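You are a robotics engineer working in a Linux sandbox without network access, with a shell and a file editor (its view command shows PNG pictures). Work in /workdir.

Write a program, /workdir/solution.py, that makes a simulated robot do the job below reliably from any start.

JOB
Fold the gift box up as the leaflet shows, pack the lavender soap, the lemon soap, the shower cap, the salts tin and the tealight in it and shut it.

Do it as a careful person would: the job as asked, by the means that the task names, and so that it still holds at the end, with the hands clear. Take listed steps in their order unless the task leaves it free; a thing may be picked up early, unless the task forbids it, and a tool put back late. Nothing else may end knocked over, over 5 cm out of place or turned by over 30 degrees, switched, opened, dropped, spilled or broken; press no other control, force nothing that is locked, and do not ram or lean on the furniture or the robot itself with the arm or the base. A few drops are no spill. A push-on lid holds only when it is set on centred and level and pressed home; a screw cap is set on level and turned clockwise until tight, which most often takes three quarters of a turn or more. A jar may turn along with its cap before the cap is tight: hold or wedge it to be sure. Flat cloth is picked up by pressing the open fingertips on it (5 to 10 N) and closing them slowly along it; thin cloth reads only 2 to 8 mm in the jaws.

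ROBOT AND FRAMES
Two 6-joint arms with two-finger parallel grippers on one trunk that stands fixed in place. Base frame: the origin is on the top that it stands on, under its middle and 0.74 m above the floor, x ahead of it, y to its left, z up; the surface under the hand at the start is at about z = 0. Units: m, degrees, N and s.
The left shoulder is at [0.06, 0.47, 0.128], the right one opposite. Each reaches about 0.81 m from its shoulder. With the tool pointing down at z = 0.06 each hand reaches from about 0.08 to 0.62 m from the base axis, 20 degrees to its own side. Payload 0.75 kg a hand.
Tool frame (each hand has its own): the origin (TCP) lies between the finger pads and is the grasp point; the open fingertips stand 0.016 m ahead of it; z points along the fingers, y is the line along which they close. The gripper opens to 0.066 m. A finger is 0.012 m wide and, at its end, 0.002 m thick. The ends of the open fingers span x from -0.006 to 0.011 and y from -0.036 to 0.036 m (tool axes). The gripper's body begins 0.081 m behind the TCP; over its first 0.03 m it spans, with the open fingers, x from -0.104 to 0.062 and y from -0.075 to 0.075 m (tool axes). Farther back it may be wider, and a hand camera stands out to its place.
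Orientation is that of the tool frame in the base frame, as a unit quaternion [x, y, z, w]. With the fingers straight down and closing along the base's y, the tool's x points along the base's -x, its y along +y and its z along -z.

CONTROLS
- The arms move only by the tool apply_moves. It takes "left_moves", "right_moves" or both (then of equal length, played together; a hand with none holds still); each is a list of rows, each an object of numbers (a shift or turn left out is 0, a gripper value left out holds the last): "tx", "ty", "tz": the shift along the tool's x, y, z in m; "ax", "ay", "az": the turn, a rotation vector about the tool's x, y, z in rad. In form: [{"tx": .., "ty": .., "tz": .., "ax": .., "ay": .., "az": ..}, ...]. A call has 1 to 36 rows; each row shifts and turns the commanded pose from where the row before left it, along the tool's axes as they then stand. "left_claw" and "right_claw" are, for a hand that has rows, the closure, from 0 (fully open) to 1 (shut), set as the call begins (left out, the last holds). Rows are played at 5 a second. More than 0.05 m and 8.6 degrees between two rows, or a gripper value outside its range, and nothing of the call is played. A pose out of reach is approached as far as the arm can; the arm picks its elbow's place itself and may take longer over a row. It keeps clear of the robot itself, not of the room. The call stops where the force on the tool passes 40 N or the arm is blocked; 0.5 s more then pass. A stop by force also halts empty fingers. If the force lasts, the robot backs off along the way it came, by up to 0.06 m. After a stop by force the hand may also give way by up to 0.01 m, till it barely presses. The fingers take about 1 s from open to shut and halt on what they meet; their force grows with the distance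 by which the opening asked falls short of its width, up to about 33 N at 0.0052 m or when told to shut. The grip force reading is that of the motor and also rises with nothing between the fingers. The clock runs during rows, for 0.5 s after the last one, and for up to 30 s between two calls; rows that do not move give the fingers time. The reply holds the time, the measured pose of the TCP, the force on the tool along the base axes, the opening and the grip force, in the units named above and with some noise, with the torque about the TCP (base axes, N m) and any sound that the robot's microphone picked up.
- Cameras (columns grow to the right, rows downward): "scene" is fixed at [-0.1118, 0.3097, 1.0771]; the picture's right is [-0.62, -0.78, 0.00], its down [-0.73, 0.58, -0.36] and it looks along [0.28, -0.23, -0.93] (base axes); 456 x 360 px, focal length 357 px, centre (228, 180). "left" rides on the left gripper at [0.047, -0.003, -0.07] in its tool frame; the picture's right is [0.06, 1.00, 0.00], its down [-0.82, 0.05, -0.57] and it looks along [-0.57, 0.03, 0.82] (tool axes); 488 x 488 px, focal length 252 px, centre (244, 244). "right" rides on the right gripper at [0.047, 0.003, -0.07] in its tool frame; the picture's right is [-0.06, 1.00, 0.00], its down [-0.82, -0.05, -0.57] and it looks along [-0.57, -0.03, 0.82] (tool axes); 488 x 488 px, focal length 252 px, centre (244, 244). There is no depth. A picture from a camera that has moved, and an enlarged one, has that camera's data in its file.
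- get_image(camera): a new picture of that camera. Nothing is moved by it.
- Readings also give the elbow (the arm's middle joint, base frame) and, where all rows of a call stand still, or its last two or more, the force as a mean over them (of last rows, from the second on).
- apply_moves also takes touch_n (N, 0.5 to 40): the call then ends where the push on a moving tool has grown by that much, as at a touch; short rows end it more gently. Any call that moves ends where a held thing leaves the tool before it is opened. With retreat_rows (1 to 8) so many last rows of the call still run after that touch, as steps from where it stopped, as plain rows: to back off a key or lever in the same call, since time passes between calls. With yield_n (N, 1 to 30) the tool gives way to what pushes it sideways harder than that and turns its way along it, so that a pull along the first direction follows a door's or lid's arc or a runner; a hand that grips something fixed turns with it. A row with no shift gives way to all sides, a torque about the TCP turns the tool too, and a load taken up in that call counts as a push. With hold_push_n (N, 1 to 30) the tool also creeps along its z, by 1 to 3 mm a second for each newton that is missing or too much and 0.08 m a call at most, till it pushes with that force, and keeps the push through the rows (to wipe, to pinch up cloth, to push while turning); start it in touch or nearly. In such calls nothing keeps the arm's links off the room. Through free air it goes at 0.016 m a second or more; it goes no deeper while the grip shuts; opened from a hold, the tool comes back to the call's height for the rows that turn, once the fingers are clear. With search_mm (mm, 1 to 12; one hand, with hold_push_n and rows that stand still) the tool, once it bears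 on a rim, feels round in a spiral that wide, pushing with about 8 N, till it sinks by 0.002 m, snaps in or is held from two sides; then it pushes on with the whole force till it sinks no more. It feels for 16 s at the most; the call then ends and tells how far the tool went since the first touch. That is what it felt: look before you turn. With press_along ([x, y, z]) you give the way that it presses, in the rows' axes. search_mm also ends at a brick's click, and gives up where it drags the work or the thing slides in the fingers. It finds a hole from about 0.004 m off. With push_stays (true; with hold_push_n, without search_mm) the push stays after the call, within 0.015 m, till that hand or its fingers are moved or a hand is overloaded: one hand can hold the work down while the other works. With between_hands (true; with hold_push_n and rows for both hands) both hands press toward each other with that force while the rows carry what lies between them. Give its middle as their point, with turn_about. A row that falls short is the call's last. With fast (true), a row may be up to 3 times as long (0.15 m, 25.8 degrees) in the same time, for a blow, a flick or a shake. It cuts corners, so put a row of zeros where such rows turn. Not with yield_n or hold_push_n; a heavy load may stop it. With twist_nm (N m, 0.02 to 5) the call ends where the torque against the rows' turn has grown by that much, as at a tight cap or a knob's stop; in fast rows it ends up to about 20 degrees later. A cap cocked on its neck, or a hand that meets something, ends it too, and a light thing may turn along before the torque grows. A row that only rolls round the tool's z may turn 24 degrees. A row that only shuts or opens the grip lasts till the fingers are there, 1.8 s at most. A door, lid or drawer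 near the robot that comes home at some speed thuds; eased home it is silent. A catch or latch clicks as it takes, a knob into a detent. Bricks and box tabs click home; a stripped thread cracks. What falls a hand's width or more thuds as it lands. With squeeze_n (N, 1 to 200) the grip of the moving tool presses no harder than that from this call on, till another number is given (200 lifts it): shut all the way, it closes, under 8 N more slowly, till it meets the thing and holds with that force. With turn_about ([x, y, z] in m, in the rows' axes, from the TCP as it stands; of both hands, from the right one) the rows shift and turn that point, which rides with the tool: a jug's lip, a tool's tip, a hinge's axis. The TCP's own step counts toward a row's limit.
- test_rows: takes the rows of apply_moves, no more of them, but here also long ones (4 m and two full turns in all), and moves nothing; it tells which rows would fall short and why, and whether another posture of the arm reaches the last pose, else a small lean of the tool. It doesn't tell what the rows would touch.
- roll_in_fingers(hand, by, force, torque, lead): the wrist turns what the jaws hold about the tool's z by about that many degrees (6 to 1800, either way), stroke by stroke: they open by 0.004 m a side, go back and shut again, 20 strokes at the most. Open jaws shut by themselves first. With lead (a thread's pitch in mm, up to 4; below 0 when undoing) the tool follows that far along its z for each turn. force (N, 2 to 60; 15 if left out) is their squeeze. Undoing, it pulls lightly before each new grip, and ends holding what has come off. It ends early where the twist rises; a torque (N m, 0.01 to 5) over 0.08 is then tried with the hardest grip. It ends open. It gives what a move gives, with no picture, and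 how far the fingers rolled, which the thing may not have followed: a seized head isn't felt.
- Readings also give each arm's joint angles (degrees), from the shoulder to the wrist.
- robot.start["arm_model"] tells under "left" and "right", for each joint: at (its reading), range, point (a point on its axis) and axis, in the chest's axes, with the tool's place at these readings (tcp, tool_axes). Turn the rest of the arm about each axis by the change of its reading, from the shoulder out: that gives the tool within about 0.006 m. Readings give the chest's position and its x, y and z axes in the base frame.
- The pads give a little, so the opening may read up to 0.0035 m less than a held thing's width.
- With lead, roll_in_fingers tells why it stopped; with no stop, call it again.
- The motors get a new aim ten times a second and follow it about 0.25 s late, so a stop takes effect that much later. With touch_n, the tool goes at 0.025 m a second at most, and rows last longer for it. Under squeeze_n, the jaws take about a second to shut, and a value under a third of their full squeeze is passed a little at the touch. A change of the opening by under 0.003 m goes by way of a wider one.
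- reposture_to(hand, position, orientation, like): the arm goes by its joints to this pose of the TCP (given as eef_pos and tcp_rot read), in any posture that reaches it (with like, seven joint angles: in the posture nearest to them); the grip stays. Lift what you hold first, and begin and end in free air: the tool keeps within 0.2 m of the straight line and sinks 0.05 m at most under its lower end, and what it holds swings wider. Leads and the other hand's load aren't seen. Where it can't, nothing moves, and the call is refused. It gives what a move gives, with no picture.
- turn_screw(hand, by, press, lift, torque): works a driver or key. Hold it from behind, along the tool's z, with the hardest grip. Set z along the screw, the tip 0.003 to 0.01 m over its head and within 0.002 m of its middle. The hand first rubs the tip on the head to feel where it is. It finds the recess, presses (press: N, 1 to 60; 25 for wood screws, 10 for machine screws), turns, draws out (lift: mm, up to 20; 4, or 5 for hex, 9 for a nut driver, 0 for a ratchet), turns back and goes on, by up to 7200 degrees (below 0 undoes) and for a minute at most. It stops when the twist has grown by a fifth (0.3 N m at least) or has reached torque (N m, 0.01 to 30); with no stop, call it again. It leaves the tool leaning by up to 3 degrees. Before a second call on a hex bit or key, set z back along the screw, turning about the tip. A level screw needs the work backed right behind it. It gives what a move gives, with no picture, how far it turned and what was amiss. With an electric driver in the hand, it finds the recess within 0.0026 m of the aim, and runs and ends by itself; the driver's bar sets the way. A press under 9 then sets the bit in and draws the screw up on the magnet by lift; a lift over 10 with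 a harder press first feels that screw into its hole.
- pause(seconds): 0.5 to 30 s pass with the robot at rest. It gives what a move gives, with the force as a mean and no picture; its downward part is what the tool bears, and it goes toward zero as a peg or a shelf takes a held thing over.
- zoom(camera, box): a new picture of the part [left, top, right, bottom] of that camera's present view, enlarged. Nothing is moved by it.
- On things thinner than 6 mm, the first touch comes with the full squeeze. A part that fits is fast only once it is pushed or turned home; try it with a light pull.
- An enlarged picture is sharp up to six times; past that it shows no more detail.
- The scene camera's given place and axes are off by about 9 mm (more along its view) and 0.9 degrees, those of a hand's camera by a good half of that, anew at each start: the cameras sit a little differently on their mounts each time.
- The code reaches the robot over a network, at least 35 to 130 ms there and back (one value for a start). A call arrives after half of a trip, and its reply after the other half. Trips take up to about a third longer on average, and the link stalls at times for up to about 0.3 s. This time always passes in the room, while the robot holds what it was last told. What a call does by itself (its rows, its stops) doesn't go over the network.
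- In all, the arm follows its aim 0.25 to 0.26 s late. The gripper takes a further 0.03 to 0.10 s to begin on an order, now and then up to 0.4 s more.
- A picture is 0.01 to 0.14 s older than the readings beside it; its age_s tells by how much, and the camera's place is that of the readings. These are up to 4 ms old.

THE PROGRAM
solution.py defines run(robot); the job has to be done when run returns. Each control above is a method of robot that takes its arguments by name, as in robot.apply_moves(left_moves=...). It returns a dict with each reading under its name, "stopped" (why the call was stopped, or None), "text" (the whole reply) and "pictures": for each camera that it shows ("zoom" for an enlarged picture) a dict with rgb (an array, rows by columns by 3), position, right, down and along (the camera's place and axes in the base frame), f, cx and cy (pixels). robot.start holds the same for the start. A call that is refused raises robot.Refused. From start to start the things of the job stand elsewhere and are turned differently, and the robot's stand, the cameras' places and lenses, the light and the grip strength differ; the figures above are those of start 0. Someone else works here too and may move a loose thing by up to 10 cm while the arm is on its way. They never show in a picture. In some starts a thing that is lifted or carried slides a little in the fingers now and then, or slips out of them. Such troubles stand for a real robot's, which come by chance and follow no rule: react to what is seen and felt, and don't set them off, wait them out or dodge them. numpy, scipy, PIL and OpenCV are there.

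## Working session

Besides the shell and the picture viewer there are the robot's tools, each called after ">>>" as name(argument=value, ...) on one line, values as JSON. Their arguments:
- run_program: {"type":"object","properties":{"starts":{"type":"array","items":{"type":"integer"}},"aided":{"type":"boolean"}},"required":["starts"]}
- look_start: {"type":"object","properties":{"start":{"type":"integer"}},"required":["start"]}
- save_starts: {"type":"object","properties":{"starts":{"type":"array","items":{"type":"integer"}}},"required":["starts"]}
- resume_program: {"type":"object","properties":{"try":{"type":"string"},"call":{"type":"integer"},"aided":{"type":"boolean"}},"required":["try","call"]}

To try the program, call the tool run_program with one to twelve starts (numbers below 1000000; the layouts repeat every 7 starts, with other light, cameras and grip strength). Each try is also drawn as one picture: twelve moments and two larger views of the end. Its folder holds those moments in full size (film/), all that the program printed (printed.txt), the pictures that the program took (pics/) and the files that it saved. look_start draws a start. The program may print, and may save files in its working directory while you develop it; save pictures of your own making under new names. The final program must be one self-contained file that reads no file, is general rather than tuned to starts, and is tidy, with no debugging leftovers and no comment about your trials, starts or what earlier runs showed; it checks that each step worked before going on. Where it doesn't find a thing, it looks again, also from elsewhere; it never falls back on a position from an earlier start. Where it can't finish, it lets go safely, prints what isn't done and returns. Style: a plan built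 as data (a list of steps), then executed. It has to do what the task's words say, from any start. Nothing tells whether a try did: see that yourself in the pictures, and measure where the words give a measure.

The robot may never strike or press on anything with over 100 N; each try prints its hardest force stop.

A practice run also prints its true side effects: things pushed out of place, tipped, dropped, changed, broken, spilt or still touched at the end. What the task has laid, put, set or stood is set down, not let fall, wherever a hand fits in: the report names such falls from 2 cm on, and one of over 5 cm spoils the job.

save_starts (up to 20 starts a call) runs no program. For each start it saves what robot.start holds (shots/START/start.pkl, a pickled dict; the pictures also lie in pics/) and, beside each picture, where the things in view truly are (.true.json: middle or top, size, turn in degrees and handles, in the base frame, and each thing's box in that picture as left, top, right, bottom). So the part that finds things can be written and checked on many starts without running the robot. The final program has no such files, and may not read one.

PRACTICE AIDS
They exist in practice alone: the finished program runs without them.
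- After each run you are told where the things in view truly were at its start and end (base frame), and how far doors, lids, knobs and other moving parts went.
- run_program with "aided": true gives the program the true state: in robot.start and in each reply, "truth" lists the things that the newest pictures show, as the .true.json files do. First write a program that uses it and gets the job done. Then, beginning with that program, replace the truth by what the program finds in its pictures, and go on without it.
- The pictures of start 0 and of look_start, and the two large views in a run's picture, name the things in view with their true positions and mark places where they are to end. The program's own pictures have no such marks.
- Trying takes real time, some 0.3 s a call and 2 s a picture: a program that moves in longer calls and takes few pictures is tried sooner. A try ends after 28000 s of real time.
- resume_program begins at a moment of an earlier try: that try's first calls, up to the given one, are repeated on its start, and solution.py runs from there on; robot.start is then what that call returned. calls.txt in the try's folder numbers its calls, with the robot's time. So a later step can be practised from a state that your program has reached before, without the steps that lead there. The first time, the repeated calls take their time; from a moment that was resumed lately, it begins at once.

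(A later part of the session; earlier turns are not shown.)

View /workdir/tmp/a.png

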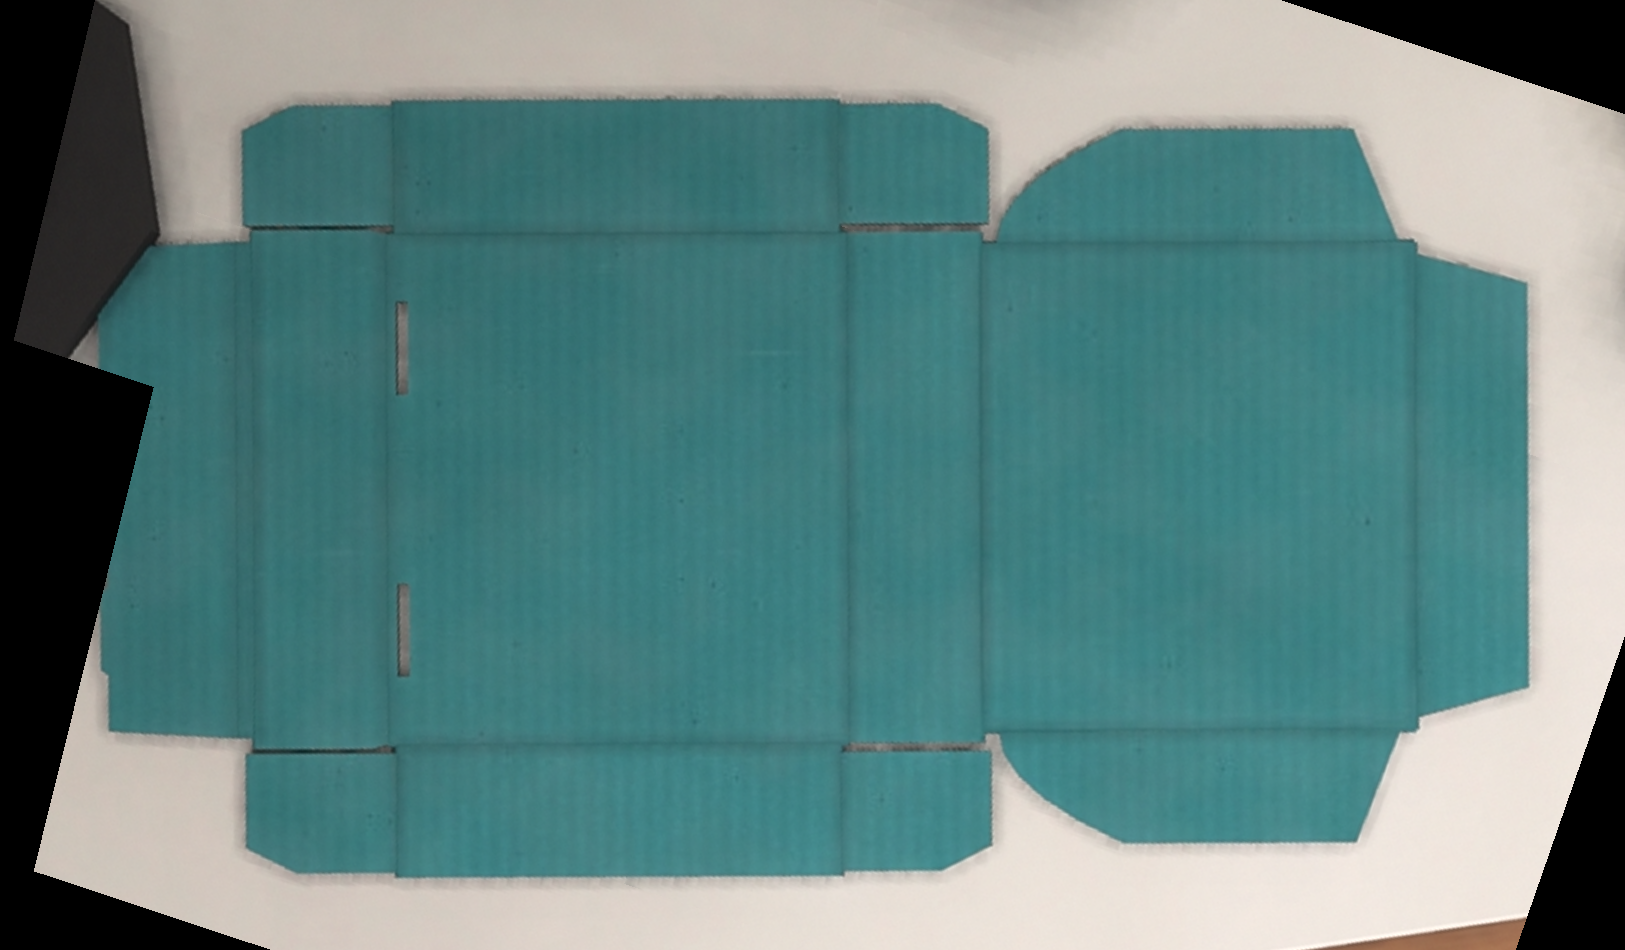

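View /workdir/runs/004_start4/film.png

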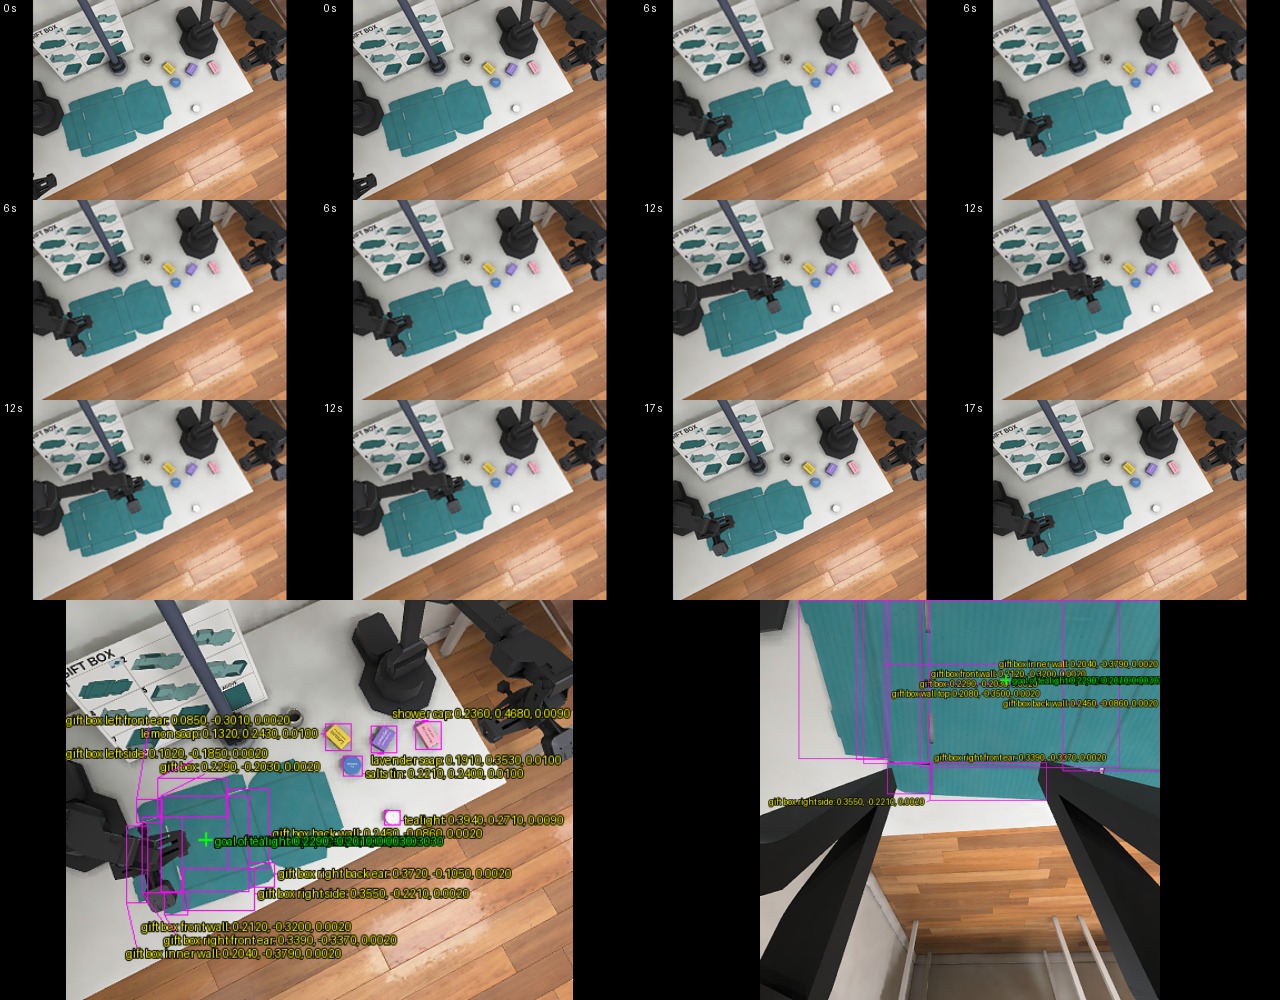

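```bash
cd /workdir && mkdir -p src && cat > src/kin.py <<'EOF'
import numpy as np, cv2, time
from scipy.spatial.transform import Rotation as Rot

DOWN = np.diag([-1.0, 1.0, -1.0])
SIGN = {"left": -1.0, "right": 1.0}
LOW = np.array([-175, -104, 2, -175, -105, -175.0])
HIGH = np.array([175, 70, 178, 175, 126, 175.0])


def vec(*a):
    return np.array(a, float)


def unit(v):
    return np.asarray(v, float) / np.linalg.norm(v)


def rx(a):
    c, s = np.cos(np.radians(a)), np.sin(np.radians(a))
    return np.array([[1, 0, 0], [0, c, -s], [0, s, c]])


def ry(a):
    c, s = np.cos(np.radians(a)), np.sin(np.radians(a))
    return np.array([[c, 0, s], [0, 1, 0], [-s, 0, c]])


def rz(a):
    c, s = np.cos(np.radians(a)), np.sin(np.radians(a))
    return np.array([[c, -s, 0], [s, c, 0], [0, 0, 1]])


def expm(v):
    return cv2.Rodrigues(np.asarray(v, float))[0]


def logm(R):
    return Rot.from_matrix(R).as_rotvec()


def chain(hand, q):
    """Joint points, joint axes, TCP and tool axes for six joint angles."""
    s = SIGN[hand]
    shoulder = vec(0.06, -0.47 * s, 0.128)
    R1 = rz(s * q[0])
    R2 = R1 @ ry(q[1])
    elbow = shoulder + R2 @ vec(0.06, 0, 0.3)
    R3 = R2 @ ry(q[2])
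    wrist = elbow + 0.3 * R3[:, 2]
    R4 = R3 @ rz(s * q[3])
    R5 = R4 @ ry(q[4])
    R6 = R5 @ rz(s * q[5])
    points = np.array([shoulder, shoulder, elbow, wrist, wrist, wrist])
    axes = np.array([s * R1[:, 2], R1[:, 1], R1[:, 1], s * R3[:, 2], R4[:, 1], s * R5[:, 2]])
    return points, axes, wrist + 0.2 * R6[:, 2], R6


def fk(hand, q):
    return chain(hand, q)[2:]


def ik(hand, p, R, near=None, flip=False):
    """Joint angles for a tool pose (elbow up), or None if it is out of reach."""
    s = SIGN[hand]
    w = p - 0.2 * R[:, 2] - vec(0.06, -0.47 * s, 0.128)
    q1 = s * np.degrees(np.arctan2(w[1], w[0]))
    r, upper = np.hypot(w[0], w[1]), np.hypot(0.06, 0.3)
    d = np.hypot(r, w[2])
    if d > upper + 0.3 - 1e-4:
        return None
    bend = np.degrees(np.arctan2(0.06, 0.3))
    q2 = np.degrees(np.arctan2(r, w[2]) - np.arccos((upper ** 2 + d * d - 0.09) / (2 * upper * d))) - bend
    q3 = 180 - np.degrees(np.arccos((upper ** 2 + 0.09 - d * d) / (0.6 * upper))) + bend
    M = (rz(s * q1) @ ry(q2 + q3)).T @ R
    out = []
    for k in (1, -1):
        q5 = k * np.degrees(np.arccos(np.clip(M[2, 2], -1, 1)))
        q4 = s * np.degrees(np.arctan2(k * M[1, 2], k * M[0, 2]))
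        q6 = s * np.degrees(np.arctan2(k * M[2, 1], -k * M[2, 0]))
        out.append(vec(q1, q2, q3, q4, q5, q6))
    if near is None:
        return out[int(flip)]
    out = [near + (q - near + 180) % 360 - 180 for q in out]
    return min(out, key=lambda q: np.abs(q - near).sum())
EOF
cat > src/dev0.py <<'EOF'
import pickle
np.set_printoptions(precision=4,suppress=True,linewidth=160)
def rows_between(p0,R0,p1,R1,n=None,step=0.04,ang=7.5):
    rv=logm(R0.T@R1)
    if n is None: n=max(1,int(np.ceil(max(np.linalg.norm(p1-p0)/step,np.degrees(np.linalg.norm(rv))/ang))))
    out=[];R=R0
    for i in range(n):
        d=R.T@(p1-p0)/n
        out.append(dict(zip(('tx','ty','tz','ax','ay','az'),map(float,list(d)+list(rv/n)))))
        R=R@expm(rv/n)
    return out
def pose(r,h): return np.array(r[h+'_eef_pos']),Rot.from_quat(r[h+'_tcp_rot']).as_matrix()
def joints(r,h): return np.delete(np.array(r[h+'_joint angles']),2)
EOF
cat src/kin.py src/dev0.py > tmp/l.py; cat > tmp/t.py <<'EOF'
from l import *
for s in range(4):
    d=pickle.load(open(f'../shots/{s}/start.pkl','rb'))
    for h in SIGN:
        q=joints(d,h); p,R=fk(h,q); p0,R0=pose(d,h)
        print(h,(p-p0)*1000,np.degrees(logm(R@R0.T)),ik(h,p0,R0)-q)
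        c=d['pictures'][h]
        print('   cam',R0.T@(c['position']-p0),(R0.T@np.array([c['right'],c['down'],c['along']]).T).T.ravel())
EOF
cd tmp && python3 t.py; cd ..
cat src/kin.py src/dev0.py > solution.py; cat >> solution.py <<'EOF'
def run(robot):
    r=robot.start
    log=[]
    b=[t for t in r['truth'] if t['name']=='gift box'][0]
    c=vec(*b['centre']); Rb=rz(b['yaw'])
    rng=np.random.default_rng(int(abs(r['pictures']['scene']['f'])))
    for h in ('right','left'):
        p,R=pose(r,h); home=(p,R); q=joints(r,h)
        n=0
        while n<16:
            look=c+Rb@vec(rng.uniform(-.1,.1),rng.uniform(-.15,.3),0)
            yaw=SIGN[h]*rng.uniform(-30,170)
            tilt=rng.uniform(0,45); az=rng.uniform(0,360)
            R1=expm(np.radians(tilt)*vec(np.cos(np.radians(az)),np.sin(np.radians(az)),0))@rz(yaw)@DOWN
            v=R1@unit([-.15,0,1])
            if v[2]>-.75: continue
            p1=look-v*rng.uniform(.08,.2)
            if p1[0]<0.16: continue
            q1=ik(h,p1,R1)
            if q1 is None or (q1<LOW+8).any() or (q1>HIGH-8).any() or q1[4]<25 or q1[2]<40: continue
            if np.degrees(np.linalg.norm(logm(R.T@R1)))>100 or abs(q1[5]-q[5])>120: continue
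            rows=rows_between(p,R,p1,R1)
            r=robot.apply_moves(**{h+'_moves':rows,h+'_claw':float(n%2)})
            p,R,q=p1,R1,q1
            r=robot.get_image(camera=h)
            r['cmd']=(p,R); r['hand']=h
            log.append(r); n+=1
            pm,Rm=pose(r,h)
            print(h,(pm-p)*1000,np.degrees(logm(Rm@R.T)),joints(r,h)-q1,r[h+'_force'])
        r=robot.apply_moves(**{h+'_moves':rows_between(p,R,*home)})
    pickle.dump(log,open('log.pkl','wb'))
    print('\n'*30)
EOF
```

```text
left [ 0.238   0.1889 -0.1133] [-0.0017  0.0416 -0.1   ] [ 0.0324 -0.0713  0.059  -0.0005 -0.0293  0.1323]
   cam [ 0.0482 -0.0031 -0.0701] [ 0.0604  0.9982  0.0001 -0.8173  0.0495 -0.574  -0.5729  0.0346  0.8188]
right [ 0.168   0.2862 -0.3018] [0.011  0.1141 0.0892] [ 0.0038 -0.1091  0.0388 -0.0588 -0.0279  0.087 ]
   cam [ 0.0484  0.0033 -0.0704] [-0.0588  0.9982 -0.001  -0.8167 -0.0487 -0.5749 -0.574  -0.033   0.8181]
left [ 0.1772  0.1289 -0.1009] [-0.0379  0.0305 -0.0026] [ 0.0696 -0.0364  0.0137 -0.0444  0.0043  0.0711]
   cam [ 0.0476 -0.0039 -0.0701] [ 0.0581  0.9983  0.0005 -0.8161  0.0477 -0.576  -0.575   0.0331  0.8175]
right [ 0.4746 -0.0613 -0.0708] [0.0139 0.0269 0.0083] [ 0.0188 -0.1073  0.1076 -0.0138 -0.0271  0.0283]
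   cam [ 0.0488  0.0023 -0.0708] [-0.0616  0.9981 -0.0007 -0.8157 -0.0507 -0.5762 -0.5751 -0.0349  0.8174]
left [-0.1908 -0.5663 -0.798 ] [0.0337 0.0024 0.0145] [-0.0492 -0.1838  0.1873  0.0124 -0.0349 -0.0593]
   cam [ 0.047  -0.0023 -0.07  ] [ 0.0611  0.9981 -0.0019 -0.8165  0.049  -0.5753 -0.5741  0.0368  0.8179]
right [ 0.6032  0.1128 -0.2542] [-0.0533 -0.0029  0.1337] [-0.033  -0.1104  0.0723  0.0557  0.0313  0.1149]
   cam [ 0.0463  0.0032 -0.0707] [-0.0589  0.9982 -0.0013 -0.8159 -0.0488 -0.576  -0.5751 -0.033   0.8175]
left [ 0.3853 -0.003  -0.3087] [0.0192 0.1481 0.0256] [-0.0015 -0.1631  0.0704  0.0087 -0.0564 -0.0261]
   cam [ 0.0473 -0.0022 -0.0701] [ 0.0595  0.9982  0.     -0.8167  0.0488 -0.575  -0.574   0.0342  0.8181]
right [-0.0837  0.4909 -0.472 ] [-0.0073  0.0499  0.0851] [-0.016  -0.1982  0.2742 -0.0431 -0.1042  0.0556]
   cam [ 0.0461  0.0037 -0.0707] [-0.0596  0.9983 -0.0002 -0.8162 -0.0489 -0.5758 -0.5748 -0.0343  0.8176]
```

>>> run_program(starts=[4,11], aided=true)

```text
start 4: the program crashed; ended at 3 s after 2 calls; force stops 0; side effects: none; picture: runs/005_start4/film.png
truly, at the start (base frame, m): gift box middle [0.229, -0.203, 0.002], turned -8.0 degrees; lavender soap middle [0.191, 0.353, 0.01], turned 120.0 degrees; gift box inside top [0.229, -0.201, 0.003], turned -8.0 degrees; lemon soap middle [0.132, 0.243, 0.01], turned -162.0 degrees; shower cap middle [0.236, 0.468, 0.009], turned -178.0 degrees; salts tin middle [0.221, 0.24, 0.01], turned 62.0 degrees; tealight middle [0.394, 0.271, 0.009], turned 116.0 degrees; gift box right front ear middle [0.339, -0.337, 0.002], turned to -0.0 degrees (shut 90.0, open 0.0); gift box inner wall middle [0.204, -0.379, 0.002], turned to -0.0 degrees (shut 90.0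, open 0.0); gift box wall top middle [0.208, -0.35, 0.002], turned to -0.0 degrees (shut 90.0, open 0.0); gift box front wall middle [0.212, -0.32, 0.002], turned to -0.0 degrees (shut 90.0, open 0.0); gift box right side middle [0.355, -0.221, 0.002], turned to 0.0 degrees (shut 90.0, open 0.0); gift box left front ear middle [0.085, -0.301, 0.002], turned to -0.0 degrees (shut 90.0, open 0.0); gift box right back ear middle [0.372, -0.105, 0.002], turned to 0.0 degrees (shut 90.0, open 0.0)
truly, at the end (base frame, m): gift box middle [0.229, -0.203, 0.002], turned -8.0 degrees; lavender soap middle [0.191, 0.353, 0.01], turned 120.0 degrees; gift box inside top [0.229, -0.201, 0.003], turned -8.0 degrees; lemon soap middle [0.132, 0.243, 0.01], turned -162.0 degrees; shower cap middle [0.236, 0.468, 0.009], turned -178.0 degrees; salts tin middle [0.221, 0.24, 0.01], turned 62.0 degrees; tealight middle [0.394, 0.271, 0.009], turned 116.0 degrees; gift box right side middle [0.355, -0.221, 0.002], turned to 0.0 degrees (shut 90.0, open 0.0); gift box right back ear middle [0.372, -0.105, 0.002], turned to 0.0 degrees (shut 90.0, open 0.0); gift box back wall middle [0.245, -0.086, 0.002], turned to -0.0 degrees (shut 90.0, open 0.0); gift box right front ear middle [0.339, -0.337, 0.002], turned to -0.0 degrees (shut 90.0, open 0.0); gift box front wall middle [0.212, -0.32, 0.002], turned to -0.0 degrees (shut 90.0, open 0.0); gift box right lid wing middle [0.378, 0.013, 0.002], turned to 0.0 degrees (shut 90.0, open 0.0); gift box wall top middle [0.208, -0.35, 0.002], turned to -0.0 degrees (shut 90.0, open 0.0); gift box lid middle [0.261, 0.026, 0.002], turned to 0.0 degrees (shut 90.0, open 0.0); gift box left side middle [0.102, -0.185, 0.002], turned to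 0.0 degrees (shut 90.0, open 0.0)
truly, parts that move: gift box right front ear turns from 90 (shut) to 0 (open) degrees: -0 at the start, -0 to -0 on the way, -0 at the end; gift box inner wall turns from 90 (shut) to 0 (open) degrees: -0 at the start, -0 to -0 on the way, -0 at the end; gift box wall top turns from 90 (shut) to 0 (open) degrees: -0 at the start, -0 to -0 on the way, -0 at the end; gift box front wall turns from 90 (shut) to 0 (open) degrees: -0 at the start, -0 to -0 on the way, -0 at the end; gift box right side turns from 90 (shut) to 0 (open) degrees: 0 at the start, 0 to 0 on the way, 0 at the end; gift box left front ear turns from 90 (shut) to 0 (open) degrees: -0 at the start, -0 to -0 on the way, -0 at the end; gift box right back ear turns from 90 (shut) to 0 (open) degrees: 0 at the start, 0 to 0 on the way, 0 at the end; gift box back wall turns from 90 (shut) to 0 (open) degrees: -0 at the start, -0 to -0 on the way, -0 at the end
Traceback (most recent call last):
  File "solution.py", line 125, in run
    pm,Rm=pose(r,h)
          ~~~~^^^^^
  File "solution.py", line 96, in pose
    def pose(r,h): return np.array(r[h+'_eef_pos']),Rot.from_quat(r[h+'_tcp_rot']).as_matrix()
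                                   ~^^^^^^^^^^^^^^
KeyError: 'right_eef_pos'

start 11: the program crashed; ended at 3 s after 2 calls; force stops 0; side effects: none; picture: runs/005_start11/film.png
truly, at the start (base frame, m): gift box middle [0.229, -0.203, 0.002], turned -8.0 degrees; lavender soap middle [0.191, 0.353, 0.01], turned 120.0 degrees; gift box inside top [0.229, -0.201, 0.003], turned -8.0 degrees; lemon soap middle [0.132, 0.243, 0.01], turned -162.0 degrees; shower cap middle [0.236, 0.468, 0.009], turned -178.0 degrees; salts tin middle [0.221, 0.24, 0.01], turned 62.0 degrees; tealight middle [0.394, 0.271, 0.009], turned 116.0 degrees; gift box right front ear middle [0.339, -0.337, 0.002], turned to -0.0 degrees (shut 90.0, open 0.0); gift box inner wall middle [0.204, -0.379, 0.002], turned to -0.0 degrees (shut 90.0, open 0.0); gift box wall top middle [0.208, -0.35, 0.002], turned to -0.0 degrees (shut 90.0, open 0.0); gift box front wall middle [0.212, -0.32, 0.002], turned to -0.0 degrees (shut 90.0, open 0.0); gift box right side middle [0.355, -0.221, 0.002], turned to 0.0 degrees (shut 90.0, open 0.0); gift box lid flap middle [0.277, 0.133, 0.002], turned to 0.0 degrees (shut 90.0, open 0.0); gift box left front ear middle [0.085, -0.301, 0.002], turned to -0.0 degrees (shut 90.0, open 0.0); gift box right back ear middle [0.372, -0.105, 0.002], turned to 0.0 degrees (shut 90.0, open 0.0); gift box lid middle [0.261, 0.026, 0.002], turned to 0.0 degrees (shut 90.0, open 0.0)
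truly, at the end (base frame, m): gift box middle [0.229, -0.203, 0.002], turned -8.0 degrees; lavender soap middle [0.191, 0.353, 0.01], turned 120.0 degrees; gift box inside top [0.229, -0.201, 0.003], turned -8.0 degrees; lemon soap middle [0.132, 0.243, 0.01], turned -162.0 degrees; shower cap middle [0.236, 0.468, 0.009], turned -178.0 degrees; salts tin middle [0.221, 0.24, 0.01], turned 62.0 degrees; tealight middle [0.394, 0.271, 0.009], turned 116.0 degrees; gift box back wall middle [0.245, -0.086, 0.002], turned to -0.0 degrees (shut 90.0, open 0.0); gift box right back ear middle [0.372, -0.105, 0.002], turned to 0.0 degrees (shut 90.0, open 0.0); gift box lid middle [0.261, 0.026, 0.002], turned to 0.0 degrees (shut 90.0, open 0.0); gift box right lid wing middle [0.378, 0.013, 0.002], turned to 0.0 degrees (shut 90.0, open 0.0); gift box right side middle [0.355, -0.221, 0.002], turned to 0.0 degrees (shut 90.0, open 0.0); gift box left back ear middle [0.118, -0.068, 0.002], turned to 0.0 degrees (shut 90.0, open 0.0); gift box left lid wing middle [0.145, 0.046, 0.002], turned to 0.0 degrees (shut 90.0, open 0.0); gift box left side middle [0.102, -0.185, 0.002], turned to 0.0 degrees (shut 90.0, open 0.0); gift box lid flap middle [0.277, 0.133, 0.002], turned to 0.0 degrees (shut 90.0, open 0.0)
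truly, parts that move: gift box right front ear turns from 90 (shut) to 0 (open) degrees: -0 at the start, -0 to -0 on the way, -0 at the end; gift box inner wall turns from 90 (shut) to 0 (open) degrees: -0 at the start, -0 to -0 on the way, -0 at the end; gift box wall top turns from 90 (shut) to 0 (open) degrees: -0 at the start, -0 to -0 on the way, -0 at the end; gift box front wall turns from 90 (shut) to 0 (open) degrees: -0 at the start, -0 to -0 on the way, -0 at the end; gift box right side turns from 90 (shut) to 0 (open) degrees: 0 at the start, 0 to 0 on the way, 0 at the end; gift box lid flap turns from 90 (shut) to 0 (open) degrees: 0 at the start, 0 to 0 on the way, 0 at the end; gift box left front ear turns from 90 (shut) to 0 (open) degrees: -0 at the start, -0 to -0 on the way, -0 at the end; gift box right back ear turns from 90 (shut) to 0 (open) degrees: 0 at the start, 0 to 0 on the way, 0 at the end
Traceback (most recent call last):
  File "solution.py", line 125, in run
    pm,Rm=pose(r,h)
          ~~~~^^^^^
  File "solution.py", line 96, in pose
    def pose(r,h): return np.array(r[h+'_eef_pos']),Rot.from_quat(r[h+'_tcp_rot']).as_matrix()
                                   ~^^^^^^^^^^^^^^
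KeyError: 'right_eef_pos'
```

```bash
cd /workdir; ls runs
```

```text
002_start1
003_start0
004_start4
005_start11
005_start4
```

```bash
cd /workdir && sed -i 's/r=robot.get_image(camera=h)/r=robot.apply_moves(**{h+"_moves":[{}]}); r.update(robot.get_image(camera=h))/' solution.py
```

```text
(no output)
```

>>> run_program(starts=[4,11], aided=true)

```text
start 4: the program ran to its end; ended at 107 s after 98 calls; force stops 0; side effects: none; picture: runs/006_start4/film.png
truly, at the start (base frame, m): gift box middle [0.229, -0.203, 0.002], turned -8.0 degrees; lavender soap middle [0.191, 0.353, 0.01], turned 120.0 degrees; gift box inside top [0.229, -0.201, 0.003], turned -8.0 degrees; lemon soap middle [0.132, 0.243, 0.01], turned -162.0 degrees; shower cap middle [0.236, 0.468, 0.009], turned -178.0 degrees; salts tin middle [0.221, 0.24, 0.01], turned 62.0 degrees; tealight middle [0.394, 0.271, 0.009], turned 116.0 degrees; gift box right front ear middle [0.339, -0.337, 0.002], turned to -0.0 degrees (shut 90.0, open 0.0); gift box inner wall middle [0.204, -0.379, 0.002], turned to -0.0 degrees (shut 90.0, open 0.0); gift box wall top middle [0.208, -0.35, 0.002], turned to -0.0 degrees (shut 90.0, open 0.0); gift box front wall middle [0.212, -0.32, 0.002], turned to -0.0 degrees (shut 90.0, open 0.0); gift box right side middle [0.355, -0.221, 0.002], turned to 0.0 degrees (shut 90.0, open 0.0); gift box left front ear middle [0.085, -0.301, 0.002], turned to -0.0 degrees (shut 90.0, open 0.0); gift box right back ear middle [0.372, -0.105, 0.002], turned to 0.0 degrees (shut 90.0, open 0.0)
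truly, at the end (base frame, m): gift box middle [0.229, -0.203, 0.002], turned -8.0 degrees; lavender soap middle [0.191, 0.353, 0.01], turned 120.0 degrees; gift box inside top [0.229, -0.201, 0.003], turned -8.0 degrees; lemon soap middle [0.132, 0.243, 0.01], turned -162.0 degrees; shower cap middle [0.236, 0.468, 0.009], turned -178.0 degrees; salts tin middle [0.221, 0.24, 0.01], turned 62.0 degrees; tealight middle [0.394, 0.271, 0.009], turned 116.0 degrees; gift box right front ear middle [0.339, -0.337, 0.002], turned to -0.0 degrees (shut 90.0, open 0.0); gift box inner wall middle [0.204, -0.379, 0.002], turned to -0.0 degrees (shut 90.0, open 0.0); gift box wall top middle [0.208, -0.35, 0.002], turned to -0.0 degrees (shut 90.0, open 0.0); gift box front wall middle [0.212, -0.32, 0.002], turned to -0.0 degrees (shut 90.0, open 0.0); gift box right side middle [0.355, -0.221, 0.002], turned to 0.0 degrees (shut 90.0, open 0.0); gift box left front ear middle [0.085, -0.301, 0.002], turned to -0.0 degrees (shut 90.0, open 0.0); gift box right back ear middle [0.372, -0.105, 0.002], turned to 0.0 degrees (shut 90.0, open 0.0)
truly, parts that move: gift box right front ear turns from 90 (shut) to 0 (open) degrees: -0 at the start, -0 to -0 on the way, -0 at the end; gift box inner wall turns from 90 (shut) to 0 (open) degrees: -0 at the start, -0 to -0 on the way, -0 at the end; gift box wall top turns from 90 (shut) to 0 (open) degrees: -0 at the start, -0 to -0 on the way, -0 at the end; gift box front wall turns from 90 (shut) to 0 (open) degrees: -0 at the start, -0 to -0 on the way, -0 at the end; gift box right side turns from 90 (shut) to 0 (open) degrees: 0 at the start, 0 to 0 on the way, 0 at the end; gift box left front ear turns from 90 (shut)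 to 0 (open) degrees: -0 at the start, -0 to -0 on the way, -0 at the end; gift box right back ear turns from 90 (shut) to 0 (open) degrees: 0 at the start, 0 to 0 on the way, 0 at the end; gift box back wall turns from 90 (shut) to 0 (open) degrees: -0 at the start, -0 to -0 on the way, -0 at the end
  -0.3721  0.2179] [-0.1788 -0.1164 -0.2747 -0.3671 -0.0188 -0.1428] [0.6, 0.7, 1.5]
right [ 0.3494 -1.4102 -0.9627] [-0.4951 -0.9103  0.3434] [ 0.3009 -0.0364  0.1707 -1.0579 -0.1167  0.0025] [-3.0, -5.5, -1.5]
right [-0.731  -0.3199 -8.5738] [-1.3644  0.6523  0.314 ] [ 0.4245  1.5552 -0.2523 -0.707  -0.2152  0.4121] [4.0, 1.7, -1.3]
right [ 1.1679  0.7211 -0.3327] [-0.6837  0.2471 -0.0293] [ 0.5375  0.696  -0.613  -0.7578  0.2403  0.9417] [2.5, 0.8, 0.2]
left [ 2.4058  1.0027 -2.1332] [ 0.5119 -0.6151  0.2738] [-0.032   0.4531 -0.1157 -0.6651  0.0409  0.2899] [-1.8, 5.0, -1.5]
left [  0.6011  -0.626  -11.5651] [ 1.8285  0.6044 -0.3221] [ 0.3331  1.9386 -0.7904 -0.9014  0.3023  0.5459] [3.9, -3.9, -1.8]
left [ 2.0553  0.6666 -8.5852] [1.5567 0.3441 0.3425] [ 0.0457  1.6177 -0.7929 -0.6832  0.5836  0.3855] [2.1, -2.4, 0.1]
left [ -0.552   -2.8477 -17.6906] [2.311  0.6895 0.1063] [ 0.3885  2.6463 -0.5089 -0.5271  0.2516  0.5047] [-0.2, -0.1, -2.3]
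left [  2.786   -0.6287 -11.8555] [ 2.1839 -0.0005  0.1847] [ 0.202   2.3355 -0.8686 -1.0843  0.5415  0.7754] [2.4, -3.7, 0.0]
left [-1.3692 -1.6563 -8.5084] [ 1.7811  0.2187 -0.4018] [ 0.6076  1.556  -0.4099 -0.9069  0.468   0.4509] [2.8, -4.6, 0.8]
left [ 1.3819  0.2459 -1.7743] [ 0.689  -0.6116 -0.0015] [ 0.2042  0.4716 -0.4254 -0.8247  0.3298  0.0714] [-1.9, 6.8, -1.9]
left [ -0.0572  -0.4877 -18.5977] [ 2.5877  0.5446 -0.029 ] [ 0.2903  2.9127 -1.499  -0.833   1.114   0.2899] [2.3, -4.5, 0.3]
left [ 3.6468 -0.2727 -9.326 ] [ 1.6729 -0.6112 -0.2506] [ 0.0399  1.7147 -1.0617 -0.9602  0.7453 -0.2028] [-1.4, 4.3, -1.1]
left [-0.2065 -2.5711  1.5684] [ 0.4386 -0.4117  0.2635] [ 0.2456  0.8241 -1.5618 -0.4511  1.0298  0.2038] [1.1, -0.6, 1.0]
left [  0.0354   0.3501 -21.9135] [ 2.4841 -0.0469 -0.098 ] [ 0.2735  2.5816 -0.3926 -1.5419  0.3115  0.963 ] [1.0, -4.8, -0.5]
left [-0.1004 -0.0996 -1.6486] [ 0.8383 -0.7003 -0.422 ] [ 0.3384  0.662  -0.6444 -0.9308  0.5093 -0.2503] [-2.7, 6.2, -1.6]
left [  0.0264  -2.2139 -13.1036] [ 2.1725  0.4243 -0.0943] [ 0.3221  2.3796 -0.853  -0.5241  0.4953  0.3861] [1.8, -5.1, 0.3]
left [ 2.4869  2.4436 -3.4112] [ 0.4518 -0.3827  0.5986] [-0.1689  0.3488  0.2931 -0.2679  0.0132  0.4252] [-1.4, 6.0, -0.4]
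left [ 1.0381 -0.9921 -4.124 ] [ 1.1799 -0.3627 -0.1612] [ 0.2411  1.546  -2.2326 -0.9715  1.5895  0.4393] [-0.5, 0.9, 0.5]
left [  5.167   -2.9244 -20.2892] [ 2.1852  0.4237 -0.0952] [-0.2778  3.2558 -1.709  -0.3655  0.7204 -0.4465] [2.9, -6.6, 0.2]

start 11: the program ran to its end; ended at 117 s after 98 calls; force stops 0; side effects: none; picture: runs/006_start11/film.png
truly, at the start (base frame, m): gift box middle [0.229, -0.203, 0.002], turned -8.0 degrees; lavender soap middle [0.191, 0.353, 0.01], turned 120.0 degrees; gift box inside top [0.229, -0.201, 0.003], turned -8.0 degrees; lemon soap middle [0.132, 0.243, 0.01], turned -162.0 degrees; shower cap middle [0.236, 0.468, 0.009], turned -178.0 degrees; salts tin middle [0.221, 0.24, 0.01], turned 62.0 degrees; tealight middle [0.394, 0.271, 0.009], turned 116.0 degrees; gift box right front ear middle [0.339, -0.337, 0.002], turned to -0.0 degrees (shut 90.0, open 0.0); gift box inner wall middle [0.204, -0.379, 0.002], turned to -0.0 degrees (shut 90.0, open 0.0); gift box wall top middle [0.208, -0.35, 0.002], turned to -0.0 degrees (shut 90.0, open 0.0); gift box front wall middle [0.212, -0.32, 0.002], turned to -0.0 degrees (shut 90.0, open 0.0); gift box right side middle [0.355, -0.221, 0.002], turned to 0.0 degrees (shut 90.0, open 0.0); gift box lid flap middle [0.277, 0.133, 0.002], turned to 0.0 degrees (shut 90.0, open 0.0); gift box left front ear middle [0.085, -0.301, 0.002], turned to -0.0 degrees (shut 90.0, open 0.0); gift box right back ear middle [0.372, -0.105, 0.002], turned to 0.0 degrees (shut 90.0, open 0.0); gift box lid middle [0.261, 0.026, 0.002], turned to 0.0 degrees (shut 90.0, open 0.0)
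truly, at the end (base frame, m): gift box middle [0.229, -0.203, 0.002], turned -8.0 degrees; lavender soap middle [0.191, 0.353, 0.01], turned 120.0 degrees; gift box inside top [0.229, -0.201, 0.003], turned -8.0 degrees; lemon soap middle [0.132, 0.243, 0.01], turned -162.0 degrees; shower cap middle [0.236, 0.468, 0.009], turned -178.0 degrees; salts tin middle [0.221, 0.24, 0.01], turned 62.0 degrees; tealight middle [0.394, 0.271, 0.009], turned 116.0 degrees; gift box right front ear middle [0.339, -0.337, 0.002], turned to -0.0 degrees (shut 90.0, open 0.0); gift box inner wall middle [0.204, -0.379, 0.002], turned to -0.0 degrees (shut 90.0, open 0.0); gift box wall top middle [0.208, -0.35, 0.002], turned to -0.0 degrees (shut 90.0, open 0.0); gift box front wall middle [0.212, -0.32, 0.002], turned to -0.0 degrees (shut 90.0, open 0.0); gift box right side middle [0.355, -0.221, 0.002], turned to 0.0 degrees (shut 90.0, open 0.0); gift box lid flap middle [0.277, 0.133, 0.002], turned to 0.0 degrees (shut 90.0, open 0.0); gift box left front ear middle [0.085, -0.301, 0.002], turned to -0.0 degrees (shut 90.0, open 0.0); gift box right back ear middle [0.372, -0.105, 0.002], turned to 0.0 degrees (shut 90.0, open 0.0); gift box lid middle [0.261, 0.026, 0.002], turned to 0.0 degrees (shut 90.0, open 0.0)
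truly, parts that move: gift box right front ear turns from 90 (shut) to 0 (open) degrees: -0 at the start, -0 to -0 on the way, -0 at the end; gift box inner wall turns from 90 (shut) to 0 (open) degrees: -0 at the start, -0 to -0 on the way, -0 at the end; gift box wall top turns from 90 (shut) to 0 (open) degrees: -0 at the start, -0 to -0 on the way, -0 at the end; gift box front wall turns from 90 (shut) to 0 (open) degrees: -0 at the start, -0 to -0 on the way, -0 at the end; gift box right side turns from 90 (shut) to 0 (open) degrees: 0 at the start, 0 to 0 on the way, 0 at the end; gift box lid flap turns from 90 (shut) to 0 (open) degrees: 0 at the start, 0 to 0 on the way, 0 at the end; gift box left front ear turns from 90 (shut) to 0 (open) degrees: -0 at the start, -0 to -0 on the way, -0 at the end; gift box right back ear turns from 90 (shut) to 0 (open) degrees: 0 at the start, 0 to 0 on the way, 0 at the end
-0.7646 -0.542  -0.0669] [-0.0037  0.4742  0.3    -0.7526 -0.0688  0.058 ] [-2.3, -7.0, -0.9]
right [  1.1838   1.864  -13.2212] [-2.302  -0.3004 -0.1531] [ 0.4603  2.3163 -0.6447 -1.2233  0.7186  0.8419] [2.6, 4.1, -0.1]
right [ 1.3365  2.2352 -2.2102] [-0.6824 -0.8654 -0.06  ] [ 1.0715  1.2518 -0.2935 -1.601  -0.4576  1.7538] [1.3, 3.7, -0.4]
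right [ 1.3597 -2.6654 -2.6861] [-0.4673 -0.9153 -0.405 ] [ 0.2095  0.227   0.657  -1.0383 -0.1504  1.0619] [-1.1, -3.9, -1.6]
left [0.6081 3.6898 0.1748] [ 0.3521 -0.5645  0.269 ] [ 0.0097 -0.3791  0.604  -0.6296  0.0491  0.3512] [-0.5, 4.2, -0.8]
left [0.7254 0.2865 4.2832] [-0.0394 -0.5942 -0.3381] [ 0.0606 -0.2899 -0.2709 -0.4162  0.2424 -0.146 ] [-0.1, 0.1, 1.6]
left [ 2.1782  1.4177 -1.0093] [ 0.041  -0.6808  0.3852] [-0.0136  0.0431  0.3989 -0.6869 -0.2046  0.6286] [-0.2, 4.8, -1.4]
left [0.5399 0.6226 0.4712] [ 0.3774 -0.609   0.0022] [ 0.0784 -0.0679 -0.1712 -0.5311 -0.0277  0.1149] [-5.0, 2.7, -0.6]
left [  2.3785   1.9558 -12.2318] [1.162  0.3437 0.06  ] [-0.3069  1.6215  0.0114  0.0181 -0.3409 -0.7299] [2.9, -4.1, -1.3]
left [ 3.2639  2.3367 -4.0936] [ 0.6223 -0.6022  0.1231] [-0.136   0.1554  0.2785 -0.7577 -0.1235 -0.0263] [-2.6, 7.1, -1.2]
left [  0.1603  -0.1682 -19.3546] [1.9955 0.3863 0.1998] [ 0.1682  2.524  -0.6177 -0.5343  0.0309  0.4792] [1.3, -6.7, -1.2]
left [ 0.7622  0.6388 -1.7833] [ 0.3811 -0.5522 -0.0436] [ 0.1085  0.213   0.0434 -0.7083 -0.0936  0.0359] [-2.3, 5.9, -1.0]
left [  1.1144   0.6246 -13.1743] [1.9107 0.1432 0.3228] [ 0.0686  2.1181 -0.2823 -0.5709  0.0721  0.5936] [1.2, -4.8, 0.9]
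left [  1.0266   0.0393 -10.9925] [ 1.7024 -0.3484  0.5388] [ 0.2502  1.8699 -0.2368 -0.9575  0.1275  1.1287] [1.2, -3.6, -1.2]
left [-0.4321  0.1228  0.4449] [ 0.239  -0.6836  0.1523] [ 0.2609 -0.4227  0.5774 -0.6259 -0.666   0.198 ] [-5.1, 4.2, -0.1]
left [  1.2712   1.5437 -17.5393] [1.7597 0.6919 0.0367] [ 0.008   2.1506 -0.2928 -0.5995 -0.191   0.3102] [2.2, -2.5, -1.8]
left [ 1.1762  1.81   -2.1235] [ 0.4992 -0.7187 -0.008 ] [ 0.0379  0.0127  0.37   -0.8286 -0.3032  0.065 ] [-1.6, 5.6, -1.3]
left [ -0.0531  -0.2935 -11.72  ] [ 1.355   0.3345 -0.1361] [ 0.1469  1.8626 -0.511  -0.8197 -0.1054  0.4657] [2.7, -3.6, -1.3]
left [-1.1775 -0.549   0.6318] [ 0.0028 -0.5656 -0.2056] [ 0.3695 -0.2503  0.3149 -0.4892 -0.3689 -0.0605] [-3.2, 4.2, -2.1]
left [  1.0055   0.3792 -12.8984] [1.4764 0.3436 0.3169] [ 0.1225  1.8013 -0.1812 -0.7935  0.0723  0.7532] [2.6, -4.3, -0.5]
```

```bash
cd /workdir; ls runs; head -20 runs/006_start4/printed.txt
```

```text
002_start1
003_start0
004_start4
005_start11
005_start4
006_start11
006_start4
right [ 0.7944 -2.3748  0.0912] [-0.3284 -0.6202 -0.1372] [-0.0662 -0.2682  0.5297 -0.5087 -0.3598  0.2179] [-4.0, -4.3, -0.7]
right [ 0.7491  0.7006 -5.6224] [-1.4009  0.344   0.1657] [ 0.4537  1.29   -0.3211 -0.8278  0.263   0.5394] [3.2, 2.7, -0.1]
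right [ 1.5941 -2.5455  0.6249] [-0.5478 -0.5218  0.0837] [-0.0706 -0.0092  0.2452 -0.6374  0.3419 -0.0927] [0.5, -4.3, -2.2]
right [1.301  0.1687 0.4282] [-0.7524 -0.5547  0.0001] [ 0.3678  0.4665 -0.5438 -0.9866  0.448   0.6637] [0.2, 1.5, 1.6]
right [-0.0372 -1.1286 -0.174 ] [-0.5047 -0.2578 -0.184 ] [ 0.0173  0.1322  0.1966 -0.3384  0.1159  0.1788] [-2.6, -5.4, 1.1]
right [ 0.3724 -0.9407 -5.6176] [-1.2756  0.8392  0.2919] [ 0.3039  1.3903 -0.5754 -0.8007  0.4609  0.488 ] [4.8, 2.0, -0.1]
right [ 1.5635 -1.8454 -1.5044] [-1.1946  0.1037  0.3164] [ 0.0241  0.7952 -0.5469 -0.9734  0.6168  0.3692] [3.2, 3.7, 0.7]
right [ 1.3513 -4.2039 -0.5223] [-0.6967 -0.4076 -0.2176] [-0.1617 -0.1842  0.4893 -0.6769  0.0139  0.0583] [-2.9, -3.9, -1.7]
right [ 1.4287  1.8814 -9.1869] [-1.4485 -0.5216  0.2518] [ 0.2428  1.9004 -0.2499 -0.7401 -0.1298  0.3398] [0.7, 4.7, -0.6]
right [-0.2239 -0.1348 -2.6341] [-1.1041 -0.4112 -0.0391] [ 0.3525  0.3653 -0.213  -0.9253  0.0673  0.468 ] [-7.0, -4.8, -1.5]
right [ 0.1173 -0.1407 -3.7489] [-1.0392  0.1955  0.0906] [ 0.3627  0.8836 -0.0784 -0.6552  0.1305  0.4186] [1.8, 2.4, -0.5]
right [-2.9328 -2.9189 -0.4516] [-0.9671 -0.3139  0.7612] [ 0.3252 -0.3294  0.2475 -1.1096  0.3092  0.1412] [-3.3, -2.2, -0.1]
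right [2.0572 1.1911 3.1942] [ 0.348  -0.3721  0.2179] [-0.1788 -0.1164 -0.2747 -0.3671 -0.0188 -0.1428] [0.6, 0.7, 1.5]
right [ 0.3494 -1.4102 -0.9627] [-0.4951 -0.9103  0.3434] [ 0.3009 -0.0364  0.1707 -1.0579 -0.1167  0.0025] [-3.0, -5.5, -1.5]
right [-0.731  -0.3199 -8.5738] [-1.3644  0.6523  0.314 ] [ 0.4245  1.5552 -0.2523 -0.707  -0.2152  0.4121] [4.0, 1.7, -1.3]
right [ 1.1679  0.7211 -0.3327] [-0.6837  0.2471 -0.0293] [ 0.5375  0.696  -0.613  -0.7578  0.2403  0.9417] [2.5, 0.8, 0.2]
left [ 2.4058  1.0027 -2.1332] [ 0.5119 -0.6151  0.2738] [-0.032   0.4531 -0.1157 -0.6651  0.0409  0.2899] [-1.8, 5.0, -1.5]
left [  0.6011  -0.626  -11.5651] [ 1.8285  0.6044 -0.3221] [ 0.3331  1.9386 -0.7904 -0.9014  0.3023  0.5459] [3.9, -3.9, -1.8]
left [ 2.0553  0.6666 -8.5852] [1.5567 0.3441 0.3425] [ 0.0457  1.6177 -0.7929 -0.6832  0.5836  0.3855] [2.1, -2.4, 0.1]
left [ -0.552   -2.8477 -17.6906] [2.311  0.6895 0.1063] [ 0.3885  2.6463 -0.5089 -0.5271  0.2516  0.5047] [-0.2, -0.1, -2.3]
```

```bash
cd /workdir && cat > tmp/mont.py <<'EOF'
import sys,cv2,numpy as np
def mont(ims,cols,out,scale=1.0,labels=None):
    h=max(i.shape[0] for i in ims);w=max(i.shape[1] for i in ims)
    rows=(len(ims)+cols-1)//cols
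    M=np.zeros((rows*h,cols*w,3),np.uint8)
    for k,i in enumerate(ims):
        i=i.copy()
        if labels: cv2.putText(i,str(labels[k]),(3,14),0,0.5,(0,0,255),1,cv2.LINE_AA)
        M[k//cols*h:k//cols*h+i.shape[0],k%cols*w:k%cols*w+i.shape[1]]=i
    if scale!=1: M=cv2.resize(M,None,fx=scale,fy=scale,interpolation=cv2.INTER_AREA if scale<1 else cv2.INTER_CUBIC)
    cv2.imwrite(out,M)
if __name__=='__main__':
    fs=sys.argv[3:]
    mont([cv2.imread(f) for f in fs],int(sys.argv[1]),'/workdir/tmp/a.png',float(sys.argv[2]),[f.split('/')[-1][:-4] for f in fs])
EOF
python3 tmp/mont.py 3 1 $(ls runs/006_start4/pics/*_right.png | sed -n '2,4p') $(ls runs/006_start11/pics/*_left.png | sed -n '2,4p')
```

```text
(no output)
```

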